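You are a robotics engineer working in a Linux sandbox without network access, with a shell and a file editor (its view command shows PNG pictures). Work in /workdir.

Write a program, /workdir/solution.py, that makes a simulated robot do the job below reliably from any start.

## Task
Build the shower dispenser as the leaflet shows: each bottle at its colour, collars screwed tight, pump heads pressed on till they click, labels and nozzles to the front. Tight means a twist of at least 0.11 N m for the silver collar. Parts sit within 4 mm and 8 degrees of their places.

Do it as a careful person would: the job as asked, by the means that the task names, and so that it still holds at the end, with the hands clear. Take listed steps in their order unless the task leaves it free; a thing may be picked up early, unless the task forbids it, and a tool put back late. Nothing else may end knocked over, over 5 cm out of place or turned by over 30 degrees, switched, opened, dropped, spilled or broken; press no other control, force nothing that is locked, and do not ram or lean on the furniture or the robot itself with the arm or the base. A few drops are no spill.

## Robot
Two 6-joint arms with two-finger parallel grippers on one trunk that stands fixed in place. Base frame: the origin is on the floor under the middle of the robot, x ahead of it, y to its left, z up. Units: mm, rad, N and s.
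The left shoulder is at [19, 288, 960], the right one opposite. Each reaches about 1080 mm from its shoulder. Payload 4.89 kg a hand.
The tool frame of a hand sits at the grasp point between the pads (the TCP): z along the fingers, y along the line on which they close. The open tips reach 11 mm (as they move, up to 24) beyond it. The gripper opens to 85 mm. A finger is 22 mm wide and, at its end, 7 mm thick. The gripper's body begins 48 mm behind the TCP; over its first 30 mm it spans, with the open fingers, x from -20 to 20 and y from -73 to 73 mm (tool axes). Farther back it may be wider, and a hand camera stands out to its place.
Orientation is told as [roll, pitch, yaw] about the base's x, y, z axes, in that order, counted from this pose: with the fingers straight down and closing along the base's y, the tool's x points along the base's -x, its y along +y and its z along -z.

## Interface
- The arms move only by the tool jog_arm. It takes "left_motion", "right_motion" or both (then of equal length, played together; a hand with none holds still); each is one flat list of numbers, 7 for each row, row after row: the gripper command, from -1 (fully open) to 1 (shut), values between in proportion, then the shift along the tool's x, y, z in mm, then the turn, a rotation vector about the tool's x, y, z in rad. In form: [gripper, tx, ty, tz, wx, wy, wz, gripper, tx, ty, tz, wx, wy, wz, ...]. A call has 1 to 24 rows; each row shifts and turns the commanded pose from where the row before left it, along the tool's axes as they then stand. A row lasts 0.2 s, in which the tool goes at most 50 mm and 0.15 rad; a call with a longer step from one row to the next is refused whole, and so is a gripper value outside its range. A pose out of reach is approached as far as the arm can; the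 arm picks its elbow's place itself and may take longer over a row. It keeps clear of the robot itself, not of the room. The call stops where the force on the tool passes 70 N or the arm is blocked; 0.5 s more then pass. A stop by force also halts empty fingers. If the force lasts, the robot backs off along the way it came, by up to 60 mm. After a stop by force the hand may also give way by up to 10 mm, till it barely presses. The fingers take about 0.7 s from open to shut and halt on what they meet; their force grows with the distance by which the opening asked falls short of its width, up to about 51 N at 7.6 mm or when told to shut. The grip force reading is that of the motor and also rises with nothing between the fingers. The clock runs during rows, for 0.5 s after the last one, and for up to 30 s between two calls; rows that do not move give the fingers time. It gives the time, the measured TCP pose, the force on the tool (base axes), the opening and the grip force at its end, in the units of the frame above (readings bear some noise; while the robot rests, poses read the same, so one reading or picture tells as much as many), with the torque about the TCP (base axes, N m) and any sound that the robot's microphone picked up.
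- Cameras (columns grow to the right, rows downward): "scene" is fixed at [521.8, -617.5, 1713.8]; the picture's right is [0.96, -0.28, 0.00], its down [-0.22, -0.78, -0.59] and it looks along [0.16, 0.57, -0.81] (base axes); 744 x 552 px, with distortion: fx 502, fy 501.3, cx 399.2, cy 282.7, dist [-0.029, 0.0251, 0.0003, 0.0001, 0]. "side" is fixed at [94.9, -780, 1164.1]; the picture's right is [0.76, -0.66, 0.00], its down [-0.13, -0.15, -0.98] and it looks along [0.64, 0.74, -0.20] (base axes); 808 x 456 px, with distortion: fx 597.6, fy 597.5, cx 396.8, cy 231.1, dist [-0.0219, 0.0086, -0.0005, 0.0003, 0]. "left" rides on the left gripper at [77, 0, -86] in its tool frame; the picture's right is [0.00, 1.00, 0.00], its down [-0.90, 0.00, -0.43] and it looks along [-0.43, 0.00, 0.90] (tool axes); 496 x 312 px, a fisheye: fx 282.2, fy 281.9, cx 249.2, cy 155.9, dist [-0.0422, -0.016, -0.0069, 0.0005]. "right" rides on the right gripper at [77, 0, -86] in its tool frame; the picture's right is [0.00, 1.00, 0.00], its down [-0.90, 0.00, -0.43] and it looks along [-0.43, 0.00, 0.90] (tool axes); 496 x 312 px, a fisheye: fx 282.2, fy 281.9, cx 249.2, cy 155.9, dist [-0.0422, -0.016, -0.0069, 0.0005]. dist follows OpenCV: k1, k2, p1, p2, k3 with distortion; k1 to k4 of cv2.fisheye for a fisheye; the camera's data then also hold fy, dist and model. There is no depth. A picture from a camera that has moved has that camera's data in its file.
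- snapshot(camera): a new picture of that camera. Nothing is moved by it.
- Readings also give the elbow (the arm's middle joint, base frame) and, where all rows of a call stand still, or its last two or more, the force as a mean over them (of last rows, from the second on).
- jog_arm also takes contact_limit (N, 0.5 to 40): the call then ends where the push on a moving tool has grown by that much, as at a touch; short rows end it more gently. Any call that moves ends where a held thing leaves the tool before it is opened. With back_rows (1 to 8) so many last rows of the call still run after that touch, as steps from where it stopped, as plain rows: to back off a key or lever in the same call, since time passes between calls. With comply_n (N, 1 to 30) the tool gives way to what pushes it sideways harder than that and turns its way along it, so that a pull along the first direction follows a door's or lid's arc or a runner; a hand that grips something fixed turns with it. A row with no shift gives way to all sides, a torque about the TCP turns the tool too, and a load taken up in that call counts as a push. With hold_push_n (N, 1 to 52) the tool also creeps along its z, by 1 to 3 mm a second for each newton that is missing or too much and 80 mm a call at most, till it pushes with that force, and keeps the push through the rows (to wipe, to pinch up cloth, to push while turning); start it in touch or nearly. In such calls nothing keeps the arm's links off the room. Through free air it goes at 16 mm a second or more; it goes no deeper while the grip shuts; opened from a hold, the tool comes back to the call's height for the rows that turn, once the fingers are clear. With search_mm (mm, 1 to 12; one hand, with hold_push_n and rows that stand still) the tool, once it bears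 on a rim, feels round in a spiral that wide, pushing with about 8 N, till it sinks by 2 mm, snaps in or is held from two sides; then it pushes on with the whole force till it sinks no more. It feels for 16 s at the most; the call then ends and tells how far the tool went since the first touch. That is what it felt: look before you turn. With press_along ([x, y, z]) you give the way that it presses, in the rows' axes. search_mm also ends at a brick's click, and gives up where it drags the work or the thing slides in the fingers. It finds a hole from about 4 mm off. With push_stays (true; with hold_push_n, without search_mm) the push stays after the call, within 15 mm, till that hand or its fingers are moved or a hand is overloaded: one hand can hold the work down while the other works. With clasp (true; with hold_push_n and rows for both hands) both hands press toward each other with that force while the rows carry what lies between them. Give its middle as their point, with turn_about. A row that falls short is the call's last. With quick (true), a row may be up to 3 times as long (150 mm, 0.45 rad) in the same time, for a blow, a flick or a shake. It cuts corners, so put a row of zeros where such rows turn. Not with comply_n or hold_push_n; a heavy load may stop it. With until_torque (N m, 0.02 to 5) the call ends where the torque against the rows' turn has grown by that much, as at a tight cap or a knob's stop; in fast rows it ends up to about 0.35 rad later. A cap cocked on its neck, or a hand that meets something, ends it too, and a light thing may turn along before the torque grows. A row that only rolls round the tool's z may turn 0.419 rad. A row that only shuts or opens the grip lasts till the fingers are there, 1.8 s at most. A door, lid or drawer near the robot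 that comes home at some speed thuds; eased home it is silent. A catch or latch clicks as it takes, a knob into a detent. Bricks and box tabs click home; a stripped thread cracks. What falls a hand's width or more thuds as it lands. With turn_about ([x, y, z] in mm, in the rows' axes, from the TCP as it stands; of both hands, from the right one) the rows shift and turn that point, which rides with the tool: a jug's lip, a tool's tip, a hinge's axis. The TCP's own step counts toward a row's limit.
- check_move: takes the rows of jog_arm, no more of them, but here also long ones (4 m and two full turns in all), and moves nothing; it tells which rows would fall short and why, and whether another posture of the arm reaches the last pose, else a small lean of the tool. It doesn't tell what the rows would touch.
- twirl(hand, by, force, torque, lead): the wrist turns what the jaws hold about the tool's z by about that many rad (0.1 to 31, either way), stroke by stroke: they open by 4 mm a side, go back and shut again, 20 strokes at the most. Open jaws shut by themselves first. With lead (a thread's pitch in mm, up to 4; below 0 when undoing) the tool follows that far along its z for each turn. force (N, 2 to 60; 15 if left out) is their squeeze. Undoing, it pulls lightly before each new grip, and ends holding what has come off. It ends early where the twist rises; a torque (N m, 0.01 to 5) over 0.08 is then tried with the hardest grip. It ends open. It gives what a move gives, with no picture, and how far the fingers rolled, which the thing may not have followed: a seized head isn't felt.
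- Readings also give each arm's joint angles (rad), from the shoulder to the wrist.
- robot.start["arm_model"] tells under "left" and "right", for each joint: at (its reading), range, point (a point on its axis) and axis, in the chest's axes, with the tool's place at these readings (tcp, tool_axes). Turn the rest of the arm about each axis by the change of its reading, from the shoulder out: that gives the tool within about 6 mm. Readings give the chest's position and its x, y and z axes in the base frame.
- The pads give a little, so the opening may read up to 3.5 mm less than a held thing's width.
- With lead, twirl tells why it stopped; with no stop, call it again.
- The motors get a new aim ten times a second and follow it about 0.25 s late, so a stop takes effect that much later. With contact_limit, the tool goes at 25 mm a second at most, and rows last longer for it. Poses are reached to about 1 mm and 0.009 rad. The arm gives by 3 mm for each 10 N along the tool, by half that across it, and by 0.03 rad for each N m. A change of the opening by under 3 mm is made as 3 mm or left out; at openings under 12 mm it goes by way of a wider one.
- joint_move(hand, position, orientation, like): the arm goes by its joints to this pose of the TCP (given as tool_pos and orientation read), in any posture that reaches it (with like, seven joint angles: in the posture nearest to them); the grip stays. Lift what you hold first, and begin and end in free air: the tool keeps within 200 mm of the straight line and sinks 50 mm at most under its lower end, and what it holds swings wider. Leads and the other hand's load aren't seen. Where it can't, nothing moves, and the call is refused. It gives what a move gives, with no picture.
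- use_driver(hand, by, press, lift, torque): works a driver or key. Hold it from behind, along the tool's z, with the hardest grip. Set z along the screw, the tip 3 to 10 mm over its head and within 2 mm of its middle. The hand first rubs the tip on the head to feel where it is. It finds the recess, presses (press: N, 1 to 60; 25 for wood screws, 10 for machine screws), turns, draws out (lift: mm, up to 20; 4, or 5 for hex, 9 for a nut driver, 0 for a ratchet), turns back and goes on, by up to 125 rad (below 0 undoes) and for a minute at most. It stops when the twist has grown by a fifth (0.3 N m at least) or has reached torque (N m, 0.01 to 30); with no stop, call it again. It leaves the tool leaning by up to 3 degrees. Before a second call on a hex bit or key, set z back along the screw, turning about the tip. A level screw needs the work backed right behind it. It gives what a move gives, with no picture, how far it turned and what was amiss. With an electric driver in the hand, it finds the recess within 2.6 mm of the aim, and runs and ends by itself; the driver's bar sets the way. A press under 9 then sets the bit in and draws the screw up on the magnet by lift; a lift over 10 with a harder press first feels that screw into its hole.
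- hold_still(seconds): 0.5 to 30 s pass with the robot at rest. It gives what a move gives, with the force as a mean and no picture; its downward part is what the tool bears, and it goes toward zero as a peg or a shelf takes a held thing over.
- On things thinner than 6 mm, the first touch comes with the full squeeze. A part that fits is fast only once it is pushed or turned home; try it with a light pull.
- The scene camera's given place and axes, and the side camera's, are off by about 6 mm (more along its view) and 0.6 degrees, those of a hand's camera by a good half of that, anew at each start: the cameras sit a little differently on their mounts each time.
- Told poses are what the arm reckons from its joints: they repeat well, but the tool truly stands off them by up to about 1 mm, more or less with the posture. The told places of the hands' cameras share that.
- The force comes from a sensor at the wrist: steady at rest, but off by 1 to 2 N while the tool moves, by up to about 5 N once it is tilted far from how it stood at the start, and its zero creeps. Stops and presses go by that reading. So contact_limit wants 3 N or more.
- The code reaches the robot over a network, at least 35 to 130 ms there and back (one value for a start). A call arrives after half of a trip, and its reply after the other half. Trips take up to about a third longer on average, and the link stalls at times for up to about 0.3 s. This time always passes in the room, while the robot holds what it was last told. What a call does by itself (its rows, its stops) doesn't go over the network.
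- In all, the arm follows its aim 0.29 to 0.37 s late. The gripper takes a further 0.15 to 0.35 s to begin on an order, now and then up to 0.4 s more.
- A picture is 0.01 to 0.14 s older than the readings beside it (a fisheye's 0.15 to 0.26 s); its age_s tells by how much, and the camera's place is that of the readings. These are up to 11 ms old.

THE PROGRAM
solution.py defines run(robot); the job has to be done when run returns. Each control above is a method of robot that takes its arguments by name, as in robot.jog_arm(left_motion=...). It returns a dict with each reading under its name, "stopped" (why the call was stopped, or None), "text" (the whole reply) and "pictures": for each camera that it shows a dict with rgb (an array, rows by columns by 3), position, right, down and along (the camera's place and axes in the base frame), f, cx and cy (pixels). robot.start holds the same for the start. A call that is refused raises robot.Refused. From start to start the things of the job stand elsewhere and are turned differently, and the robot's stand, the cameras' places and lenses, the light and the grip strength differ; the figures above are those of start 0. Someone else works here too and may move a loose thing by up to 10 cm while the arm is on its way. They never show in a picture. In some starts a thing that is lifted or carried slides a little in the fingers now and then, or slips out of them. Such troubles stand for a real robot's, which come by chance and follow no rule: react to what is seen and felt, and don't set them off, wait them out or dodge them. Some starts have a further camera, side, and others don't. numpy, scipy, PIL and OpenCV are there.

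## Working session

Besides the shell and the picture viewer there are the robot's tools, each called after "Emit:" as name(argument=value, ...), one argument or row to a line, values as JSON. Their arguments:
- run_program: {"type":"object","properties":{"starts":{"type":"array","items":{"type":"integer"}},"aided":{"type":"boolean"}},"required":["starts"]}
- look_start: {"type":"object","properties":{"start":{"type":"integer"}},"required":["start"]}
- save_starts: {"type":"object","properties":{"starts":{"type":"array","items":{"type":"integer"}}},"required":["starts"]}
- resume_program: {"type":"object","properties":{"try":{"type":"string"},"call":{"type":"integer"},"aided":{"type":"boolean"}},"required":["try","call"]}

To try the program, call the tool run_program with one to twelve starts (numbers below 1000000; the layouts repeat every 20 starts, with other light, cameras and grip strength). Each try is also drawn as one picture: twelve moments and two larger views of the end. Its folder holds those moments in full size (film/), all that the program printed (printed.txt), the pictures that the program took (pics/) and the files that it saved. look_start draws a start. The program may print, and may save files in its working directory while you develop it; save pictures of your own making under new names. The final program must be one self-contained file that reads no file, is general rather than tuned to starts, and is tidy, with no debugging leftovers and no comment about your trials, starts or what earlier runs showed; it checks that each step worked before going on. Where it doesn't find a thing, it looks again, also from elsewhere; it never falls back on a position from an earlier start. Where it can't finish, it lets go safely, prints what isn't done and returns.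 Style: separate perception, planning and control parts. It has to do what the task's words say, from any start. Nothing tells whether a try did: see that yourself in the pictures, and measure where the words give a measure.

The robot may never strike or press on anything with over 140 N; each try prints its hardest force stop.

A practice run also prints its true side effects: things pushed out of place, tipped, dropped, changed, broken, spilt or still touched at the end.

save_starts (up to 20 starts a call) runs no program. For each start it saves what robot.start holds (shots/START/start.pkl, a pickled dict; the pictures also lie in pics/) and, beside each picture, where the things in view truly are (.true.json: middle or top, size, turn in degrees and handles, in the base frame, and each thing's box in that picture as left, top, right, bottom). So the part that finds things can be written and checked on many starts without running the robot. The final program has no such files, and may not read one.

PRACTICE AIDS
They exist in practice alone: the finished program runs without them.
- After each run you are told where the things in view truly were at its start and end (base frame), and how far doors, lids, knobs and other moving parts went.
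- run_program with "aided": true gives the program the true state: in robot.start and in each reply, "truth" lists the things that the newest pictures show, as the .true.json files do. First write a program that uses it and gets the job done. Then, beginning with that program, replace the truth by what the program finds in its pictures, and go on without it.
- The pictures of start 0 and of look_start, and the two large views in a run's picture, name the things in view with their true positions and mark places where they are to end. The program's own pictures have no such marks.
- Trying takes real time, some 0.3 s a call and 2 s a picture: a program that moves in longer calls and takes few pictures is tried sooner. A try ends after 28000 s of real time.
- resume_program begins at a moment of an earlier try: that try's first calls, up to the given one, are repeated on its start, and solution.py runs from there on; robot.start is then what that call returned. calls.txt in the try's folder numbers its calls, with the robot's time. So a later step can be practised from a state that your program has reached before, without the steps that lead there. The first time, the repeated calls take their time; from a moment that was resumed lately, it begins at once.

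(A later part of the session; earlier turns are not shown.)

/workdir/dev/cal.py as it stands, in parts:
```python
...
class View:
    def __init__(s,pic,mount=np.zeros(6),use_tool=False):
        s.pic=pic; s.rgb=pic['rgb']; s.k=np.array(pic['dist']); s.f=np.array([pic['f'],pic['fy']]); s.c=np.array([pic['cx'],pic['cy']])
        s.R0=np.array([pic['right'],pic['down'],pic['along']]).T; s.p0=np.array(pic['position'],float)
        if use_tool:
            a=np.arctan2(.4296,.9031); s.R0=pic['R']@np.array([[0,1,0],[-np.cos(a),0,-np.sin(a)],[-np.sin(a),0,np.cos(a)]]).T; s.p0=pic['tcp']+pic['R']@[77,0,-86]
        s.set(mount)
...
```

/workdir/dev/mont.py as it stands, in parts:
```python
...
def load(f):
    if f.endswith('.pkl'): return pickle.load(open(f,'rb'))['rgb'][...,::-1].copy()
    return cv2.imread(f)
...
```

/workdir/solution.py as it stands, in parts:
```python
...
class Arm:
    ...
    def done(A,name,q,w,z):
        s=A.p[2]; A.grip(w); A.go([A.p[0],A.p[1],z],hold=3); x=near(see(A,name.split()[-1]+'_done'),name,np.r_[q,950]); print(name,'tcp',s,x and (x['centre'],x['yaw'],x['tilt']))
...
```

View /workdir/v/m.png

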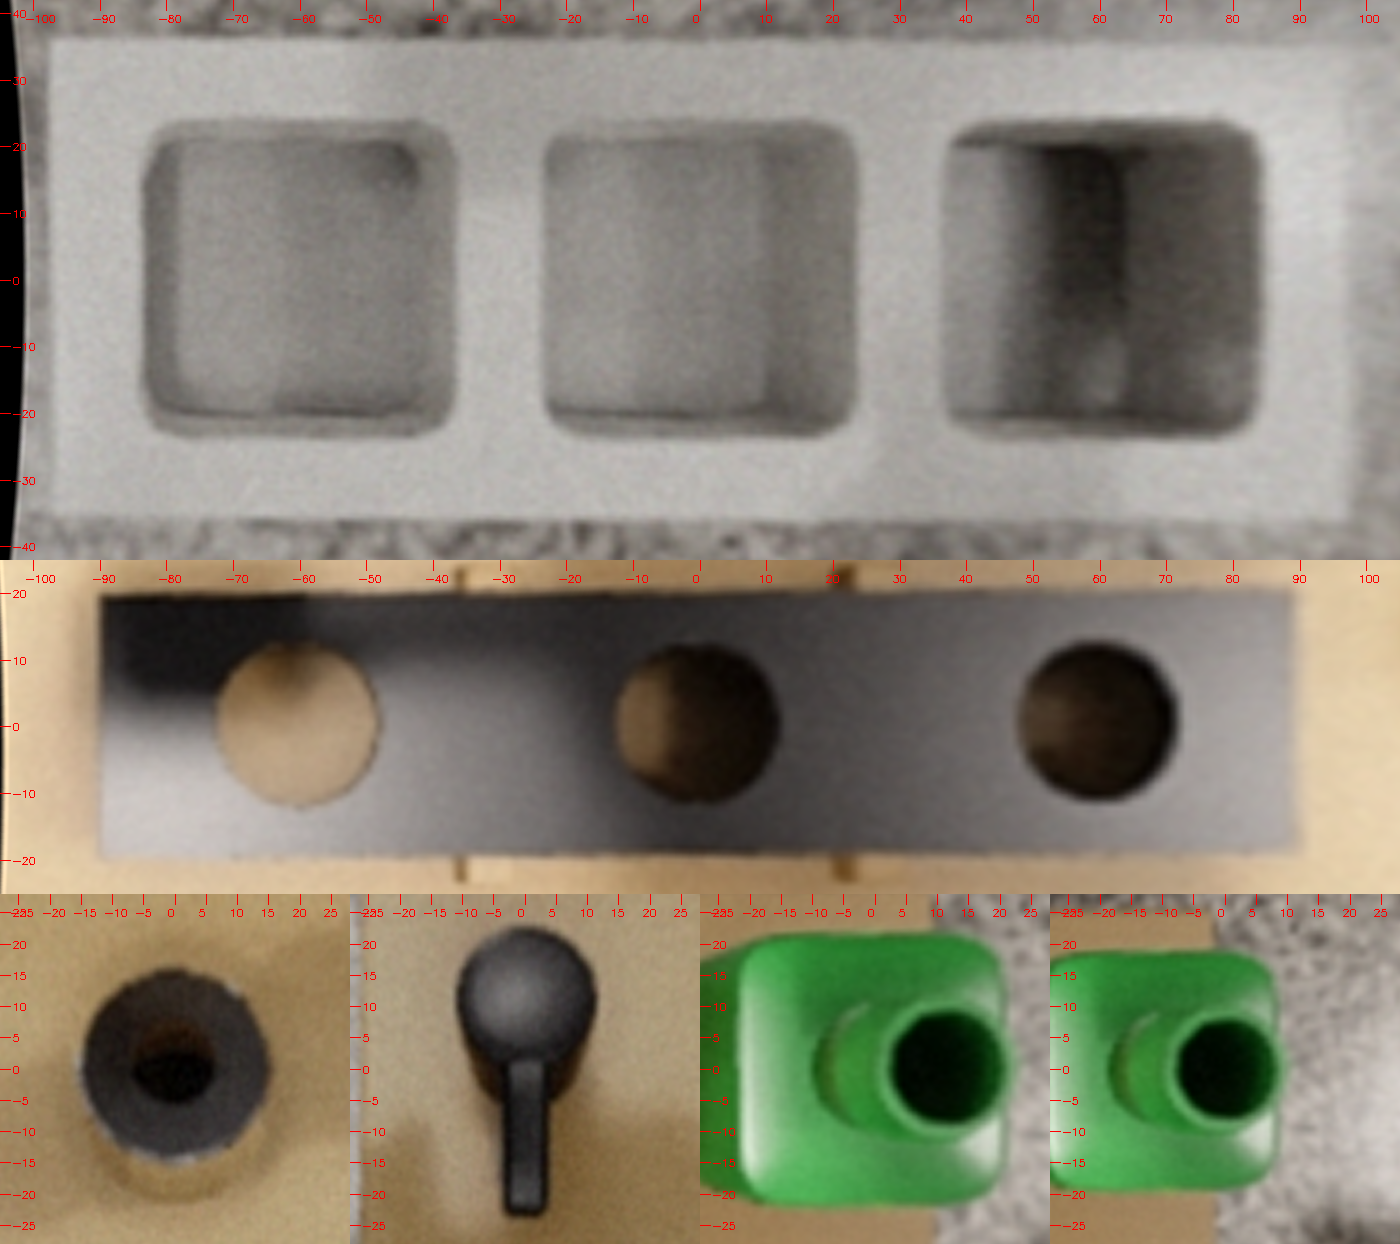

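```bash
cd /workdir
mkdir -p src; cat > src/1_geometry.py <<'E'
"""Assembles the three-bottle shower dispenser with two arms and their hand cameras.

Lengths are in mm, angles in rad, forces in N. A pose is a 4 x 4 matrix in the base frame.
A part's frame sits in the middle of its foot, with z up and its front toward -y.
"""
from collections import namedtuple
from functools import lru_cache

import cv2
import numpy as np
from scipy.optimize import least_squares
from scipy.spatial import ConvexHull
from scipy.spatial.transform import Rotation


class Trouble(Exception):
    """A step could not be done."""


# ======================================================================================
# Geometry
# ======================================================================================

EX, EY, EZ = np.eye(3)
FINGERS_DOWN = np.diag([-1.0, 1.0, -1.0, 1.0])


def wrap(angle):
    return (angle + np.pi) % (2 * np.pi) - np.pi


def unit(vectors):
    return vectors / (np.linalg.norm(vectors, axis=-1, keepdims=True) + 1e-12)


def frame(position=(0, 0, 0), turn=(0, 0, 0)):
    """The pose at a position, turned by a rotation vector."""
    pose = np.eye(4)
    pose[:3, :3] = Rotation.from_rotvec(turn).as_matrix()
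    pose[:3, 3] = position
    return pose


def upright(x, y, z, yaw=0.0):
    return frame((x, y, z), yaw * EZ)


def tool_pose(position, yaw=0.0, pitch=0.0):
    """A tool pose: fingers down, leaning by pitch toward the heading yaw."""
    return frame(position, yaw * EZ) @ frame(turn=-pitch * EY) @ FINGERS_DOWN


def place(pose, points):
    return np.asarray(points, float) @ pose[:3, :3].T + pose[:3, 3]


def inverse(pose):
    return np.linalg.inv(pose)


def shifted(pose, shift):
    return frame(shift) @ pose


def at_height(pose, z):
    return shifted(pose, (z - pose[2, 3]) * EZ)


def heading(pose):
    """Yaw of a part; of a tool, the yaw that tool_pose takes."""
    return np.arctan2(-pose[0, 1], pose[1, 1])


def tilt(pose):
    return np.arccos(np.clip(pose[2, 2], -1, 1))


def turn_between(a, b):
    """The rotation vector, in the axes of a, that takes a to b."""
    return Rotation.from_matrix(a[:3, :3].T @ b[:3, :3]).as_rotvec()


def apart(a, b):
    """Level distance between two poses."""
    return np.linalg.norm(a[:2, 3] - b[:2, 3])


def outline(half_x, half_y, radius, centre=(0, 0), spacing=2.0):
    """Evenly spaced points, anticlockwise, round a rectangle with rounded corners."""
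    arcs = []
    for quarter, (sx, sy) in enumerate(((1, 1), (-1, 1), (-1, -1), (1, -1))):
        a = (quarter + np.linspace(0, 1, 13)) * np.pi / 2
        arcs.append(np.c_[sx * (half_x - radius) + radius * np.cos(a),
                          sy * (half_y - radius) + radius * np.sin(a)])
    path = np.vstack(arcs + [arcs[0][:1]])
    run = np.r_[0, np.cumsum(np.linalg.norm(np.diff(path, axis=0), axis=1))]
    at = np.linspace(0, run[-1], max(24, int(run[-1] / spacing)), endpoint=False)
    return np.c_[np.interp(at, run, path[:, 0]), np.interp(at, run, path[:, 1])] + centre


def circle(radius, centre=(0, 0)):
    return outline(radius, radius, radius, centre, spacing=1.5)


class Rim:
    """A level closed edge. Round a hole, the material lies outside of it."""

    def __init__(self, ring, z, hole=False):
        self.ring, self.z = ring, z
        self.points = np.c_[ring, np.full(len(ring), float(z))]
        self.along = unit(np.roll(self.points, -1, 0) - np.roll(self.points, 1, 0))
        self.outward = np.cross(self.along, EZ) * (-1 if hole else 1)


class Solid:
    """The convex hull of some points."""

    def __init__(self, points):
        self.points = np.asarray(points, float)
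        self.centre = self.points.mean(0)
        self.planes = np.unique(ConvexHull(self.points).equations.round(3), axis=0)

    def distance(self, origin, rays):
        """How far each ray runs before it enters; infinite where it misses."""
        speed = rays @ self.planes[:, :3].T
        crossing = -(self.planes[:, :3] @ origin + self.planes[:, 3]) / np.where(speed == 0, 1e-9, speed)
        enters = np.where(speed < 0, crossing, 0).max(1)
        leaves = np.where(speed >= 0, crossing, np.inf).min(1)
        return np.where(enters < leaves, enters, np.inf)


class Prism(Solid):
    """An outline drawn up from one height to another."""

    def __init__(self, ring, low, high):
        self.low, self.high = Rim(ring, low), Rim(ring, high)
        super().__init__(np.vstack([self.low.points, self.high.points]))

    def edges(self, eye):
        """Points and directions of the edges that may bound it as seen from eye."""
        facing = np.sum((eye - self.low.points) * self.low.outward, axis=1) > 0
        points, along = [self.low.points, self.high.points], [self.low.along, self.high.along]
        heights = np.arange(self.low.z + 1, self.high.z, 1.5)
        for i in np.flatnonzero(facing != np.roll(facing, 1)):
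            corner = self.low.ring[i - 1 if facing[i] else i] * 0.5 + self.low.ring[i if facing[i] else i - 1] * 0.5
            points.append(np.c_[np.tile(corner, (len(heights), 1)), heights])
            along.append(np.tile(EZ, (len(heights), 1)))
        return np.vstack(points), np.vstack(along)


def hit_distance(solids, pose, origin, rays):
    """How far each ray runs before it meets one of the solids at this pose."""
    origin, rays = place(inverse(pose), origin), rays @ pose[:3, :3]
    return np.min([solid.distance(origin, rays) for solid in solids], axis=0)


# ======================================================================================
# The parts and the gripper
# ======================================================================================

# solids: its body; rims: edges to look for; silhouette: whether to look for its silhouette too.
Shape = namedtuple("Shape", "solids rims silhouette")

PITCH = 60.0
BOARD_HEIGHT, CADDY_HEIGHT, POCKET_FLOOR = 8.0, 38.0, 10.0
SHOULDER, NECK_TOP = 85.0, 106.0
PLATE_THICKNESS, RAIL_HEIGHT = 5.0, 9.0
PUMP_FLANGE, PUMP_TOP = 90.5, 114.5
COLLAR_HEIGHT, HEAD_HEIGHT = 18.0, 20.0
HOLDER_HEIGHT, PUMP_IN_HOLDER = 72.0, 2.5
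HOLDERS = [(x, 62.0) for x in (-80.0, 0.0, 80.0)]

BOARD = Shape([Prism(outline(135, 85, 1, spacing=6), 0, BOARD_HEIGHT)], [], True)
CADDY = Shape([Prism(outline(97.5, 36, 1, spacing=4), 0, CADDY_HEIGHT)],
              [Rim(outline(97.5, 36, 1, spacing=4), CADDY_HEIGHT)]
              + [Rim(outline(23.7, 23.7, 8, (k * PITCH, 0), 3), CADDY_HEIGHT, hole=True) for k in (-1, 0, 1)],
              False)
BOTTLE = Shape([Prism(outline(22.4, 22.4, 7), 1, SHOULDER - 2), Prism(circle(10.4), SHOULDER - 2, NECK_TOP)], [], True)
NECK = Shape([Prism(circle(10.4), SHOULDER + PLATE_THICKNESS, NECK_TOP)], [], True)
PLATE = Shape([Prism(outline(90, 20, 0.5, spacing=3), 0, PLATE_THICKNESS)],
              [Rim(circle(12, (k * PITCH, 0)), PLATE_THICKNESS, hole=True) for k in (-1, 0, 1)], True)
PUMP = Shape([Prism(circle(2.3), 0, 68), Prism(circle(6.4), 68, PUMP_FLANGE),
              Prism(circle(10.4), PUMP_FLANGE, PUMP_FLANGE + 2), Prism(circle(6), PUMP_FLANGE + 2, PUMP_TOP - 10),
              Prism(circle(4.5), PUMP_TOP - 10, PUMP_TOP)], [], True)
COLLAR = Shape([Prism(circle(15.8), 0, COLLAR_HEIGHT - 1)],
               [Rim(circle(15.2), COLLAR_HEIGHT), Rim(circle(6.6), COLLAR_HEIGHT, hole=True)], False)
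HEAD = Shape([Prism(circle(10.3), 0, 10), Prism(circle(11.3), 10, HEAD_HEIGHT - 1.5),
              Prism(outline(3.5, 13.5, 1, (0, -21), 1.5), 13, 19)], [], True)
HOLDER = Shape([Prism(circle(7.3), 0, HOLDER_HEIGHT)], [], True)

FULLY_OPEN = 85.0


def tip_reach(opening):
    """How far the finger tips stand beyond the TCP; they swing on 57 mm links."""
    return 57.0 * np.sqrt(1 - (opening / 114.0 - 0.096) ** 2) - 32.7


@lru_cache(maxsize=None)
def finger_solids(opening):
    """Both fingers in the tool frame, at a whole number of mm of opening."""
    half, tip = opening / 2, tip_reach(opening)
    pad = [(x, half + y, z) for x in (-11.5, 11.5) for y, z in ((0, tip), (7.5, tip), (0, tip - 40), (16, tip - 24))]
    link = [(x * w, half + y, tip - z) for x in (-1, 1)
            for w, y, z in ((14, 6, 17), (14, 18, 24), (19, 36, 42), (19, 3, 42), (20, 75 - half, 70), (20, -half, 70))]
    return [Solid(np.array(points) * (1, side, 1)) for side in (-1, 1) for points in (pad, link)]
E
cat > src/2_perception.py <<'E'


# ======================================================================================
# Perception: cameras
# ======================================================================================

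class Camera:
    """A fisheye hand camera: its lens, its mount on the tool and its colour cast."""

    def __init__(self, picture, tool):
        self.focal = np.array([picture["f"], picture["fy"]])
        self.centre = np.array([picture["cx"], picture["cy"]])
        self.bend = np.r_[np.asarray(picture["dist"])[3::-1], 1.0]
        told = frame(picture["position"])
        axes = np.array([picture["right"], picture["down"], picture["along"]]).T
        told[:3, :3] = Rotation.from_matrix(axes).as_matrix()
        self.told_mount = self.mount = inverse(tool) @ told
        self.gains = np.ones(3, np.float32)

    def correct_mount(self, error):
        self.mount = self.told_mount @ frame(error[:3], error[3:6])

    def pixels(self, points):
        off_axis = np.hypot(points[..., 0], points[..., 1]) + 1e-9
        angle = np.minimum(np.arctan2(off_axis, points[..., 2]), 1.35)
        radius = angle * np.polyval(self.bend, angle ** 2)
        return points[..., :2] * (radius / off_axis)[..., None] * self.focal + self.centre

    def rays(self, pixels):
        flat = (pixels - self.centre) / self.focal
        radius = angle = np.linalg.norm(flat, axis=-1) + 1e-9
        for _ in range(8):
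            angle = radius / np.polyval(self.bend, angle ** 2)
        return np.concatenate([flat * (np.sin(angle) / radius)[..., None], np.cos(angle)[..., None]], -1)


def sample(image, pixels):
    """The image's values at an array of pixel positions."""
    at = np.asarray(pixels, np.float32).reshape(len(pixels), -1, 2)
    values = cv2.remap(image, at[..., 0], at[..., 1], cv2.INTER_LINEAR, borderMode=cv2.BORDER_REPLICATE)
    return values.reshape(np.shape(pixels)[:-1] + image.shape[2:])


def blur(image, sigma):
    return cv2.GaussianBlur(image, (0, 0), sigma).reshape(image.shape)


class View:
    """One picture of a hand camera, with the tool pose and finger opening that go with it."""

    def __init__(self, camera, rgb, tool, opening, held=None):
        self.camera, self.raw, self.tool = camera, rgb, tool
        self.fingers = (finger_solids(int(round(max(opening, 0)))), tool)
        self.blockers = [self.fingers] + ([held] if held else [])
        self._clear, self._slopes = None, {}

    @property
    def pose(self):
        return self.tool @ self.camera.mount

    @property
    def eye(self):
        return self.pose[:3, 3]

    @property
    def rgb(self):
        return self.raw.astype(np.float32) * self.camera.gains

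    def project(self, points):
        return self.camera.pixels(place(inverse(self.pose), points))

    def rays(self, pixels):
        return self.camera.rays(pixels) @ self.pose[:3, :3].T

    def on_level(self, pixels, z):
        rays = self.rays(pixels)
        return self.eye + rays * ((z - self.eye[2]) / rays[..., 2])[..., None]

    def in_picture(self, pixels, margin=5):
        height, width = self.raw.shape[:2]
        inside = np.all((pixels > margin) & (pixels < (width - 1 - margin, height - 1 - margin)), axis=-1)
        return inside & (np.linalg.norm(pixels - self.camera.centre, axis=-1) < 0.94 * self.camera.focal[0])

    def clear(self, points):
        """Which points of the room are in the picture and not behind the hand."""
        if self._clear is None:
            height, width = self.raw.shape[:2]
            coarse = np.stack(np.meshgrid(np.arange(0, width, 4.0), np.arange(0, height, 4.0)), -1)
            rays = self.rays(coarse.reshape(-1, 2))
            free = np.all([np.isinf(hit_distance(*blocker, self.eye, rays)) for blocker in self.blockers], axis=0)
            self._clear = cv2.erode(free.reshape(coarse.shape[:2]).astype(np.float32), np.ones((3, 3)))
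        pixels = self.project(points)
        return self.in_picture(pixels) & (sample(self._clear, pixels / 4) > 0.9)

    def slopes(self, cue):
        """The cue's slopes along the columns and rows, as a share of the brightness there."""
        if cue not in self._slopes:
            self._slopes[cue] = contrast_slopes(self.rgb, cue, 0.8)
        return self._slopes[cue]


def level_grid(centre, half, step, z):
    """Points on a level; x grows with the rows and y with the columns."""
    x, y = np.meshgrid(centre[0] + np.arange(-half[0], half[0] + step / 2, step),
                       centre[1] + np.arange(-half[1], half[1] + step / 2, step), indexing="ij")
    return np.stack([x, y, np.full_like(x, z)], -1)


def top_view(view, grid):
    """The picture laid out on a grid, and where that holds anything."""
    return sample(view.rgb, view.project(grid)), view.clear(grid)


# ======================================================================================
# Perception: the counter's height and the cameras' mounts, from the grain of the stone
# ======================================================================================

def grain(view, grid):
    rgb, seen = top_view(view, grid)
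    light = np.log(rgb.mean(-1) + 20)
    return np.clip(blur(light, 1.0) - blur(light, 4.0), -0.12, 0.12) * seen, seen


def find_counter_height(views, centre, lowest, highest):
    """The level on which the pictures' fine grain agrees best."""
    def agreement(z, step):
        maps = [grain(view, level_grid(centre, (200, 300), step, z))[0] for view in views]
        return sum(np.sum(a * b) for i, a in enumerate(maps) for b in maps[:i])

    best = max(np.arange(lowest, highest, 8.0), key=lambda z: agreement(z, 3.0))
    return max(best + np.arange(-8.0, 9.0, 2.0), key=lambda z: agreement(z, 2.0))


def match_grain(views, grid, slack, half=14):
    """Patches that two views share, as rows of (view, view, pixel in the first, pixel in the second)."""
    def peak(before, top, after):
        return (before - after) / (2 * (before - 2 * top + after) - 1e-9)

    maps, matches, wide = [grain(view, grid) for view in views], [], half + slack
    for i, (first, seen_first) in enumerate(maps):
        for j, (second, seen_second) in enumerate(maps[:i]):
            shared = cv2.erode((seen_first & seen_second).astype(np.uint8), np.ones((2 * wide + 1,) * 2), borderValue=0)
            for row, col in 2 * half * np.argwhere(shared[::2 * half, ::2 * half]):
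                patch = first[row - half:row + half + 1, col - half:col + half + 1]
                if np.median(np.abs(patch)) < 0.01:
                    continue
                score = cv2.matchTemplate(second[row - wide:row + wide + 1, col - wide:col + wide + 1], patch,
                                          cv2.TM_CCOEFF_NORMED)
                r, c = np.unravel_index(score.argmax(), score.shape)
                if score[r, c] > 0.6 and 0 < min(r, c) and max(r, c) < 2 * slack:
                    shift = (r - slack + peak(*score[r - 1:r + 2, c]), c - slack + peak(*score[r, c - 1:c + 2]), 0)
                    matches.append([i, j, *views[i].project(grid[row, col]), *views[j].project(grid[row, col] + shift)])
    return np.array(matches).reshape(-1, 6)


def calibrate(views, centre, counter):
    """Sets the mount and colour gains of the views' camera; gives the counter's height, or None."""
    camera, state = views[0].camera, np.r_[np.zeros(6), counter]

    def misfit(guess):
        camera.correct_mount(guess)
        gaps = np.zeros((len(matches), 3))
        for index, view in enumerate(views):
            first, second = matches[:, 0] == index, matches[:, 1] == index
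            gaps[first] += view.on_level(matches[first, 2:4], guess[6])
            gaps[second] -= view.on_level(matches[second, 4:6], guess[6])
        return np.r_[gaps[:, :2].ravel(), guess[:3] / 30, guess[3:6] * 10]

    camera.correct_mount(state)
    for slack, scales in ((18, (4, 1.5, 0.4)), (5, (1, 0.4)), (3, (0.3,))):
        matches = match_grain(views, level_grid(centre, (200, 220), 1.0, state[6]), slack)
        if len(matches) < 40:
            return None
        for scale in scales:
            state = least_squares(misfit, state, loss="cauchy", f_scale=scale, x_scale=[1, 1, 1] + [0.005] * 3 + [1]).x
        spread = np.median(np.abs(misfit(state)))
    stone = np.vstack([sample(blur(view.raw.astype(np.float32), 3), matches[matches[:, 0] == index, 2:4])
                       for index, view in enumerate(views) if np.any(matches[:, 0] == index)])
    camera.gains = np.median(stone.mean(1, keepdims=True) / stone, axis=0).astype(np.float32)
    return state[6] if spread < 0.6 else None


# ======================================================================================
# Perception: fitting a shape to the edges in pictures
# ======================================================================================

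# mix: weights of red, green and blue for each channel; signed: the part is higher in it than
# what surrounds it; floor: values under this share of the brightness are cut off;
# strong: the contrast per pixel of a clear edge.
Cue = namedtuple("Cue", "mix signed floor strong")

BRIGHT = Cue(((1 / 3, 1 / 3, 1 / 3),), True, None, 0.04)
DARK = Cue(((-1 / 3, -1 / 3, -1 / 3),), True, None, 0.12)
WOOD = Cue(((1, 0, -1),), True, None, 0.05)
NOT_WOOD = Cue(((-1, 0, 1),), True, None, 0.05)
ANY_EDGE = Cue(((1 / 3, 1 / 3, 1 / 3), (1, 0, -1), (-0.5, 1, -0.5)), False, None, 0.08)
COLOURS = {"green": Cue(((-1, 1, 0),), True, 0.0, 0.1),
           "purple": Cue(((0, -1, 1),), True, 0.0, 0.1),
           "orange": Cue(((1, -1.2, 0),), True, 0.1, 0.08)}

Fit = namedtuple("Fit", "pose support edges")


def cue_values(rgb, cue):
    values = rgb @ np.array(cue.mix, np.float32).T
    return values if cue.floor is None else np.maximum(values - cue.floor * rgb.mean(-1, keepdims=True), 0)


def contrast_slopes(rgb, cue, sigma):
    values, light = blur(cue_values(rgb, cue), sigma), blur(rgb.mean(-1, keepdims=True), 3.0) + 15
    return np.gradient(values, axis=1) / light, np.gradient(values, axis=0) / light


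def visible_edges(view, shape, pose, blockers=()):
    """The shape's edge points that the view can show, and their outward directions in the picture."""
    eye = place(inverse(pose), view.eye)
    points, along, outward = [], [], []
    for solid in shape.solids if shape.silhouette else []:
        edge, direction = solid.edges(eye)
        side = unit(np.cross(edge - eye, direction))
        side *= np.sign(np.sum(side * (edge - solid.centre), axis=1))[:, None]
        bounds = np.isinf(hit_distance(shape.solids, np.eye(4), eye, unit(edge + 0.4 * side - eye)))
        points, along, outward = points + [edge[bounds]], along + [direction[bounds]], outward + [side[bounds]]
    for rim in shape.rims:
        if eye[2] > rim.z:
            points, along, outward = points + [rim.points], along + [rim.along], outward + [rim.outward]
    if not points:
        return np.zeros((0, 3)), np.zeros((0, 2))
    points, along, outward = np.vstack(points), np.vstack(along), np.vstack(outward)
    pixels = view.project(place(pose, points))
    normals = unit(view.project(place(pose, points + 0.1 * along)) - pixels)[:, ::-1] * (1, -1)
    normals *= np.sign(np.sum(normals * (view.project(place(pose, points + 0.1 * outward)) - pixels), axis=1))[:, None]
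    keep, distance = view.in_picture(pixels), np.linalg.norm(points - eye, axis=1)
    for beside in (-3, 3):
        rays = view.rays(pixels + beside * normals)
        for solids, where in view.blockers + list(blockers):
            keep &= hit_distance(solids, where, view.eye, rays) > distance
    return points[keep], normals[keep]


def edge_profiles(view, cue, pixels, normals, offsets):
    """How strong an edge lies at each offset along each normal, in units of a clear edge."""
    across = normals[:, ::-1] * (1, -1)
    at = (pixels[:, None, None] + offsets[None, :, None, None] * normals[:, None, None]
          + np.array([-1.5, 0, 1.5])[None, None, :, None] * across[:, None, None])
    by_column, by_row = (sample(slope, at).mean(2) for slope in view.slopes(cue))
    fall = -(by_column * normals[:, :1, None] + by_row * normals[:, 1:, None])
    return (np.maximum(fall[..., 0], 0) if cue.signed else np.linalg.norm(fall, axis=-1)) / cue.strong


def freedoms(shifts=(), turns=(), about=(0, 0, 0)):
    """Ways in which a pose may be off, each as long as its likely size, and the point it turns about."""
    ways = [np.r_[shift, 0, 0, 0] for shift in shifts] + [np.r_[0, 0, 0, turn] for turn in turns]
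    return np.array(ways).T, np.asarray(about, float)


SLIDES = freedoms([10 * EX, 10 * EY])
SLIDES_AND_TURNS = freedoms([10 * EX, 10 * EY], [0.3 * EZ])


def fit_shape(views, shape, cue, pose, free=SLIDES_AND_TURNS, reach=4.0, blockers=()):
    """Moves a pose, by up to about reach, till the shape's edges lie on those in the pictures.

    The fit's support is the share of the shape's visible edge points that found their edge.
    """
    ways, about = free
    pivot = place(pose, about)

    def moved(amounts):
        twist = ways @ amounts[:-1]
        return frame(pivot + twist[:3], twist[3:]) @ frame(-pivot) @ pose

    state = np.zeros(ways.shape[1] + 1)  # the last entry is how much wider blur makes the shape look
    steps = 0.01 * np.eye(len(state))
    scale = max(view.camera.focal[0] / np.linalg.norm(view.eye - pivot) for view in views)
    for radius in (max(reach * scale, 3), max(reach * scale / 2, 3), 3):
        offsets = np.arange(-np.ceil(radius) - 1, np.ceil(radius) + 1.1, 0.5)
        profiles, effects = [], []
        for view in views:
            points, normals = visible_edges(view, shape, moved(state), blockers)
            if len(points):
                pixels = view.project(place(moved(state), points))
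                profiles.append(edge_profiles(view, cue, pixels, normals, offsets))
                effects.append(np.c_[np.transpose([
                    np.sum((view.project(place(moved(state + step), points)) - pixels) * normals, axis=1) / 0.01
                    for step in steps[:-1]]), np.full(len(points), 0.15)])
        if sum(map(len, profiles)) < 12:
            return Fit(pose, 0.0, 0)
        state, agree = settle_on_edges(np.vstack(profiles), offsets, np.vstack(effects), state, radius)
    return Fit(moved(state), agree.mean(), len(agree))


def settle_on_edges(profiles, offsets, effects, state, radius):
    """Lets every edge point pull toward a peak of its profile, ever more narrowly."""
    before, middle, after = profiles[:, :-2], profiles[:, 1:-1], profiles[:, 2:]
    strength = np.where((middle >= before) & (middle > after), middle / (middle + 0.7), 0)
    peaks = offsets[1:-1] + 0.25 * (before - after) / np.minimum(before - 2 * middle + after, -1e-6)
    rows, start = np.arange(len(profiles)), state * np.r_[np.ones(len(state) - 1), 0]
    for sigma in np.geomspace(radius / 1.5, 0.7, 7):
        expected = effects @ (state - start)
        pull = strength * np.exp(-0.5 * ((peaks - expected[:, None]) / sigma) ** 2)
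        best = pull.argmax(1)
        weight = pull[rows, best]
        state = np.linalg.solve((effects.T * weight) @ effects + np.eye(len(state)),
                                (effects.T * weight) @ (peaks[rows, best] + effects @ start))
    return state, np.minimum(weight / 0.5, 1)


def rough_places(views, rims, cue, foot, centre, half, step, yaws, count):
    """The upright poses near centre at which the rims, all of one height, best match the pictures."""
    grid = level_grid(centre, half, step, foot + rims[0].z)
    slopes, sightings = np.zeros(grid.shape[:2] + (2,), np.float32), np.zeros(grid.shape[:2], np.float32)
    for view in views:
        rgb, seen = top_view(view, grid)
        slope = np.concatenate(contrast_slopes(rgb, cue, 1.0)[::-1], axis=-1)
        slopes += seen[..., None] * slope / (np.linalg.norm(slope, axis=-1, keepdims=True) + cue.strong)
        sightings += seen
    slopes = blur(slopes / np.maximum(sightings, 1)[..., None], 0.8)
    points, inward = np.vstack([rim.points for rim in rims]), -np.vstack([rim.outward for rim in rims])
    size = int(np.linalg.norm(points[:, :2], axis=1).max() / step) + 2
    scores = []
    for yaw in yaws:
        stencil, turn = np.zeros((2 * size + 1, 2 * size + 1, 2), np.float32), upright(0, 0, 0, yaw)
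        cells = np.round(place(turn, points)[:, :2] / step).astype(int) + size
        np.add.at(stencil, tuple(cells.T), place(turn, inward)[:, :2] / len(points))
        scores.append(sum(cv2.filter2D(slopes[..., i], -1, stencil[..., i], borderType=cv2.BORDER_CONSTANT)
                          for i in (0, 1)))
    score, best_yaw, poses = np.max(scores, axis=0), np.argmax(scores, axis=0), []
    for _ in range(count):
        row, col = np.unravel_index(score.argmax(), score.shape)
        poses.append(upright(*grid[row, col, :2], foot, yaws[best_yaw[row, col]]))
        cv2.circle(score, (int(col), int(row)), max(size // 2, 3), -1.0, -1)
    return poses
E
cat > dev/off.py <<'E'
"""offline helpers"""
import pickle,glob,sys,time,os
exec(''.join(open(f).read() for f in sorted(glob.glob('/workdir/src/[123]*.py'))))
np.set_printoptions(precision=2,suppress=True,linewidth=200)
def T_of(p):
    T=np.eye(4); T[:3,:3]=p['R']; T[:3,3]=p['tcp']; return T
class Run:
    def __init__(s,run):
        s.P=[]; s.cam={}; s.z={}; s.name=run
        for f in sorted(glob.glob(f'/workdir/runs/{run}/[0-9]*.pkl')):
            p=pickle.load(open(f,'rb')); p['tag']=os.path.basename(f)[4:-4]; p['n']=int(os.path.basename(f)[:3]); s.P.append(p)
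            if p['side'] not in s.cam: s.cam[p['side']]=Camera(p,T_of(p))
            p['v']=View(s.cam[p['side']],p['rgb'],T_of(p),p['w'])
        for side in s.cam:
            Q=[p for p in s.P if p['side']==side and p['tag'] in('survey','cal')]
            s.z[side]=calibrate([p['v'] for p in Q],Q[1]['tcp'],838)
            for p in Q: p['v']._clear=None
    def get(s,*tags,side=None): return [p for p in s.P if p['tag'] in tags and side in(None,p['side'])]
def true_pose(x):
    a=np.radians(x['yaw']); c=np.array(x['centre'])
    if 'head' in x['name']: c=c+11.5*np.array([-np.sin(a),np.cos(a),0])
    return upright(c[0],c[1],x['foot_top_z'][0],a)
def trues(p,name): return [true_pose(x) for x in p['truth'] or [] if name in x['name'] and 'size' in x and ('board' in name or 'board' not in x['name'])]
def nearest(p,name,q=None):
    t=trues(p,name); q=p['tcp'] if q is None else q
    return min(t,key=lambda T:np.linalg.norm(T[:2,3]-q[:2])) if t else None
def err(T,U,sym=2*np.pi): return np.r_[(T-U)[:3,3],np.degrees((heading(T)-heading(U)+sym/2)%sym-sym/2)]
def draw(v,items,sc=2,crop=None):
    a=cv2.resize(v.raw[...,::-1],None,fx=sc,fy=sc,interpolation=cv2.INTER_CUBIC); al=[]
    for sh,T in items:
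        P,n=visible_edges(v,sh,T); uv=v.project(place(T,P)) if len(P) else np.zeros((0,2)); al.append(uv)
        for u in (uv+.5)*sc-.5: cv2.circle(a,(int(round(u[0])),int(round(u[1]))),1 if sc>3 else 0,(0,0,255),-1)
    if crop:
        al=np.vstack(al); c=((al.min(0)+al.max(0))/2*sc).astype(int) if len(al) else np.array(a.shape[1::-1])//2; h=crop*sc
        a=np.pad(a,((h,h),(h,h),(0,0)))[c[1]:c[1]+2*h,c[0]:c[0]+2*h]
    return np.ascontiguousarray(a)
def sheet(ims,cols,out='/workdir/v/m.png'):
    h=max(a.shape[0] for a in ims); w=max(a.shape[1] for a in ims)
    ims=[np.pad(a,((0,h-a.shape[0]),(0,w-a.shape[1]),(0,0))) for a in ims]
    while len(ims)%cols: ims.append(ims[0]*0)
    cv2.imwrite(out,np.vstack([np.hstack(ims[i:i+cols]) for i in range(0,len(ims),cols)]))
E
cat > /tmp/a.py <<'E'
exec(open('/workdir/dev/off.py').read())
rng=np.random.default_rng(0); ims=[]
runs=[Run(r) for r in('006_start22','006_start34','006_start38')]
for R in runs: print(R.z,[c.gains for c in R.cam.values()])
for tags,name,sh,cue,free in((['caddy_look','caddy_front'],'caddy',CADDY,BRIGHT,SLIDES_AND_TURNS),(['green_look'],'green',BOTTLE,COLOURS['green'],SLIDES_AND_TURNS),(['orange_look'],'orange',BOTTLE,COLOURS['orange'],SLIDES_AND_TURNS),(['purple_look'],'purple',BOTTLE,COLOURS['purple'],SLIDES_AND_TURNS),
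   (['plate_look'],'plate',PLATE,ANY_EDGE,SLIDES_AND_TURNS),(['plate_look'],'plate',PLATE,NOT_WOOD,SLIDES_AND_TURNS),(['collar_look'],'collar',COLLAR,NOT_WOOD,SLIDES),(['collar_look'],'collar',COLLAR,ANY_EDGE,SLIDES),(['head_look'],'head',HEAD,DARK,SLIDES_AND_TURNS),(['head_look'],'head',HEAD,NOT_WOOD,SLIDES_AND_TURNS),(['pboard'],'pump board',BOARD,WOOD,SLIDES_AND_TURNS),(['pump_look'],'white pump',PUMP,ANY_EDGE,SLIDES),(['pump_look'],'white pump',PUMP,NOT_WOOD,SLIDES)):
    E=[]; t=time.time()
    for R in runs:
        for i,p in enumerate(R.get(*tags)[:3]):
            U=nearest(p,name)
            if U is None: continue
            f=fit_shape([p['v']],sh,cue,U@upright(*rng.uniform(-2,2,2),0,rng.uniform(-.03,.03)*(free is not SLIDES)),free)
            E.append(np.r_[err(f.pose,U),f.support,f.edges])
            if i==0 and R is runs[1]: ims.append(draw(p['v'],[(sh,f.pose)],2,95))
    E=np.array(E); print(name,cue.mix[0],len(E),'mean',E.mean(0),'max',np.abs(E).max(0)[[0,1,3]],'minsup',E[:,4].min().round(2),'t',round((time.time()-t)/len(E),2))
sheet(ims,4)
E
python3 /tmp/a.py
```

```text
{'left': np.float64(838.3590199430931), 'right': np.float64(839.0075904287595)} [array([0.94, 1.  , 1.06], dtype=float32), array([0.96, 1.  , 1.05], dtype=float32)]
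{'left': np.float64(838.0089744316973), 'right': np.float64(838.0060776105182)} [array([0.93, 1.  , 1.09], dtype=float32), array([0.96, 1.  , 1.04], dtype=float32)]
{'left': np.float64(838.4928846266698), 'right': np.float64(839.3873239518407)} [array([0.95, 1.01, 1.04], dtype=float32), array([0.95, 1.01, 1.04], dtype=float32)]
caddy (0.3333333333333333, 0.3333333333333333, 0.3333333333333333) 6 mean [  0.27   0.25   0.     0.06   0.96 301.  ] max [0.67 0.77 0.36] minsup 0.94 t 0.01
green (-1, 1, 0) 3 mean [ -0.13  -2.07   0.     0.64   0.7  199.67] max [0.33 3.06 1.12] minsup 0.66 t 0.02
orange (1, -1.2, 0) 3 mean [  0.11  -1.06   0.     0.23   0.78 199.33] max [0.3  2.08 0.38] minsup 0.75 t 0.02
purple (0, -1, 1) 3 mean [  0.62  -0.14   0.     0.48   0.82 199.33] max [1.2  0.67 1.78] minsup 0.78 t 0.02
plate (0.3333333333333333, 0.3333333333333333, 0.3333333333333333) 3 mean [  0.04   0.62   0.     0.26   0.97 309.  ] max [0.44 1.5  0.45] minsup 0.96 t 0.02
plate (-1, 0, 1) 3 mean [  0.09   0.56   0.     0.29   0.91 309.33] max [0.48 1.47 0.55] minsup 0.87 t 0.02
collar (-1, 0, 1) 9 mean [ 0.25  0.19  0.    0.    0.76 90.  ] max [1.22 1.17 0.  ] minsup 0.7 t 0.01
collar (0.3333333333333333, 0.3333333333333333, 0.3333333333333333) 9 mean [ 1.13  0.22  0.    0.    0.91 90.  ] max [2.12 1.21 0.  ] minsup 0.87 t 0.02
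head (-0.3333333333333333, -0.3333333333333333, -0.3333333333333333) 9 mean [  0.41   0.21   0.     0.09   0.82 130.11] max [1.6  1.29 1.26] minsup 0.71 t 0.01
head (-1, 0, 1) 9 mean [  0.03   0.28   0.     0.02   0.67 129.22] max [1.11 1.42 1.7 ] minsup 0.59 t 0.01
pump board (1, 0, -1) 3 mean [  0.01  -0.04   0.    -0.15   0.92 125.67] max [0.35 0.63 0.48] minsup 0.91 t 0.01
white pump (0.3333333333333333, 0.3333333333333333, 0.3333333333333333) 9 mean [ -0.78  -0.03   0.     0.     0.36 170.22] max [4.74 1.57 0.  ] minsup 0.29 t 0.02
white pump (-1, 0, 1) 9 mean [  2.36   0.18   0.     0.     0.15 172.56] max [3.43 0.9  0.  ] minsup 0.11 t 0.02
```

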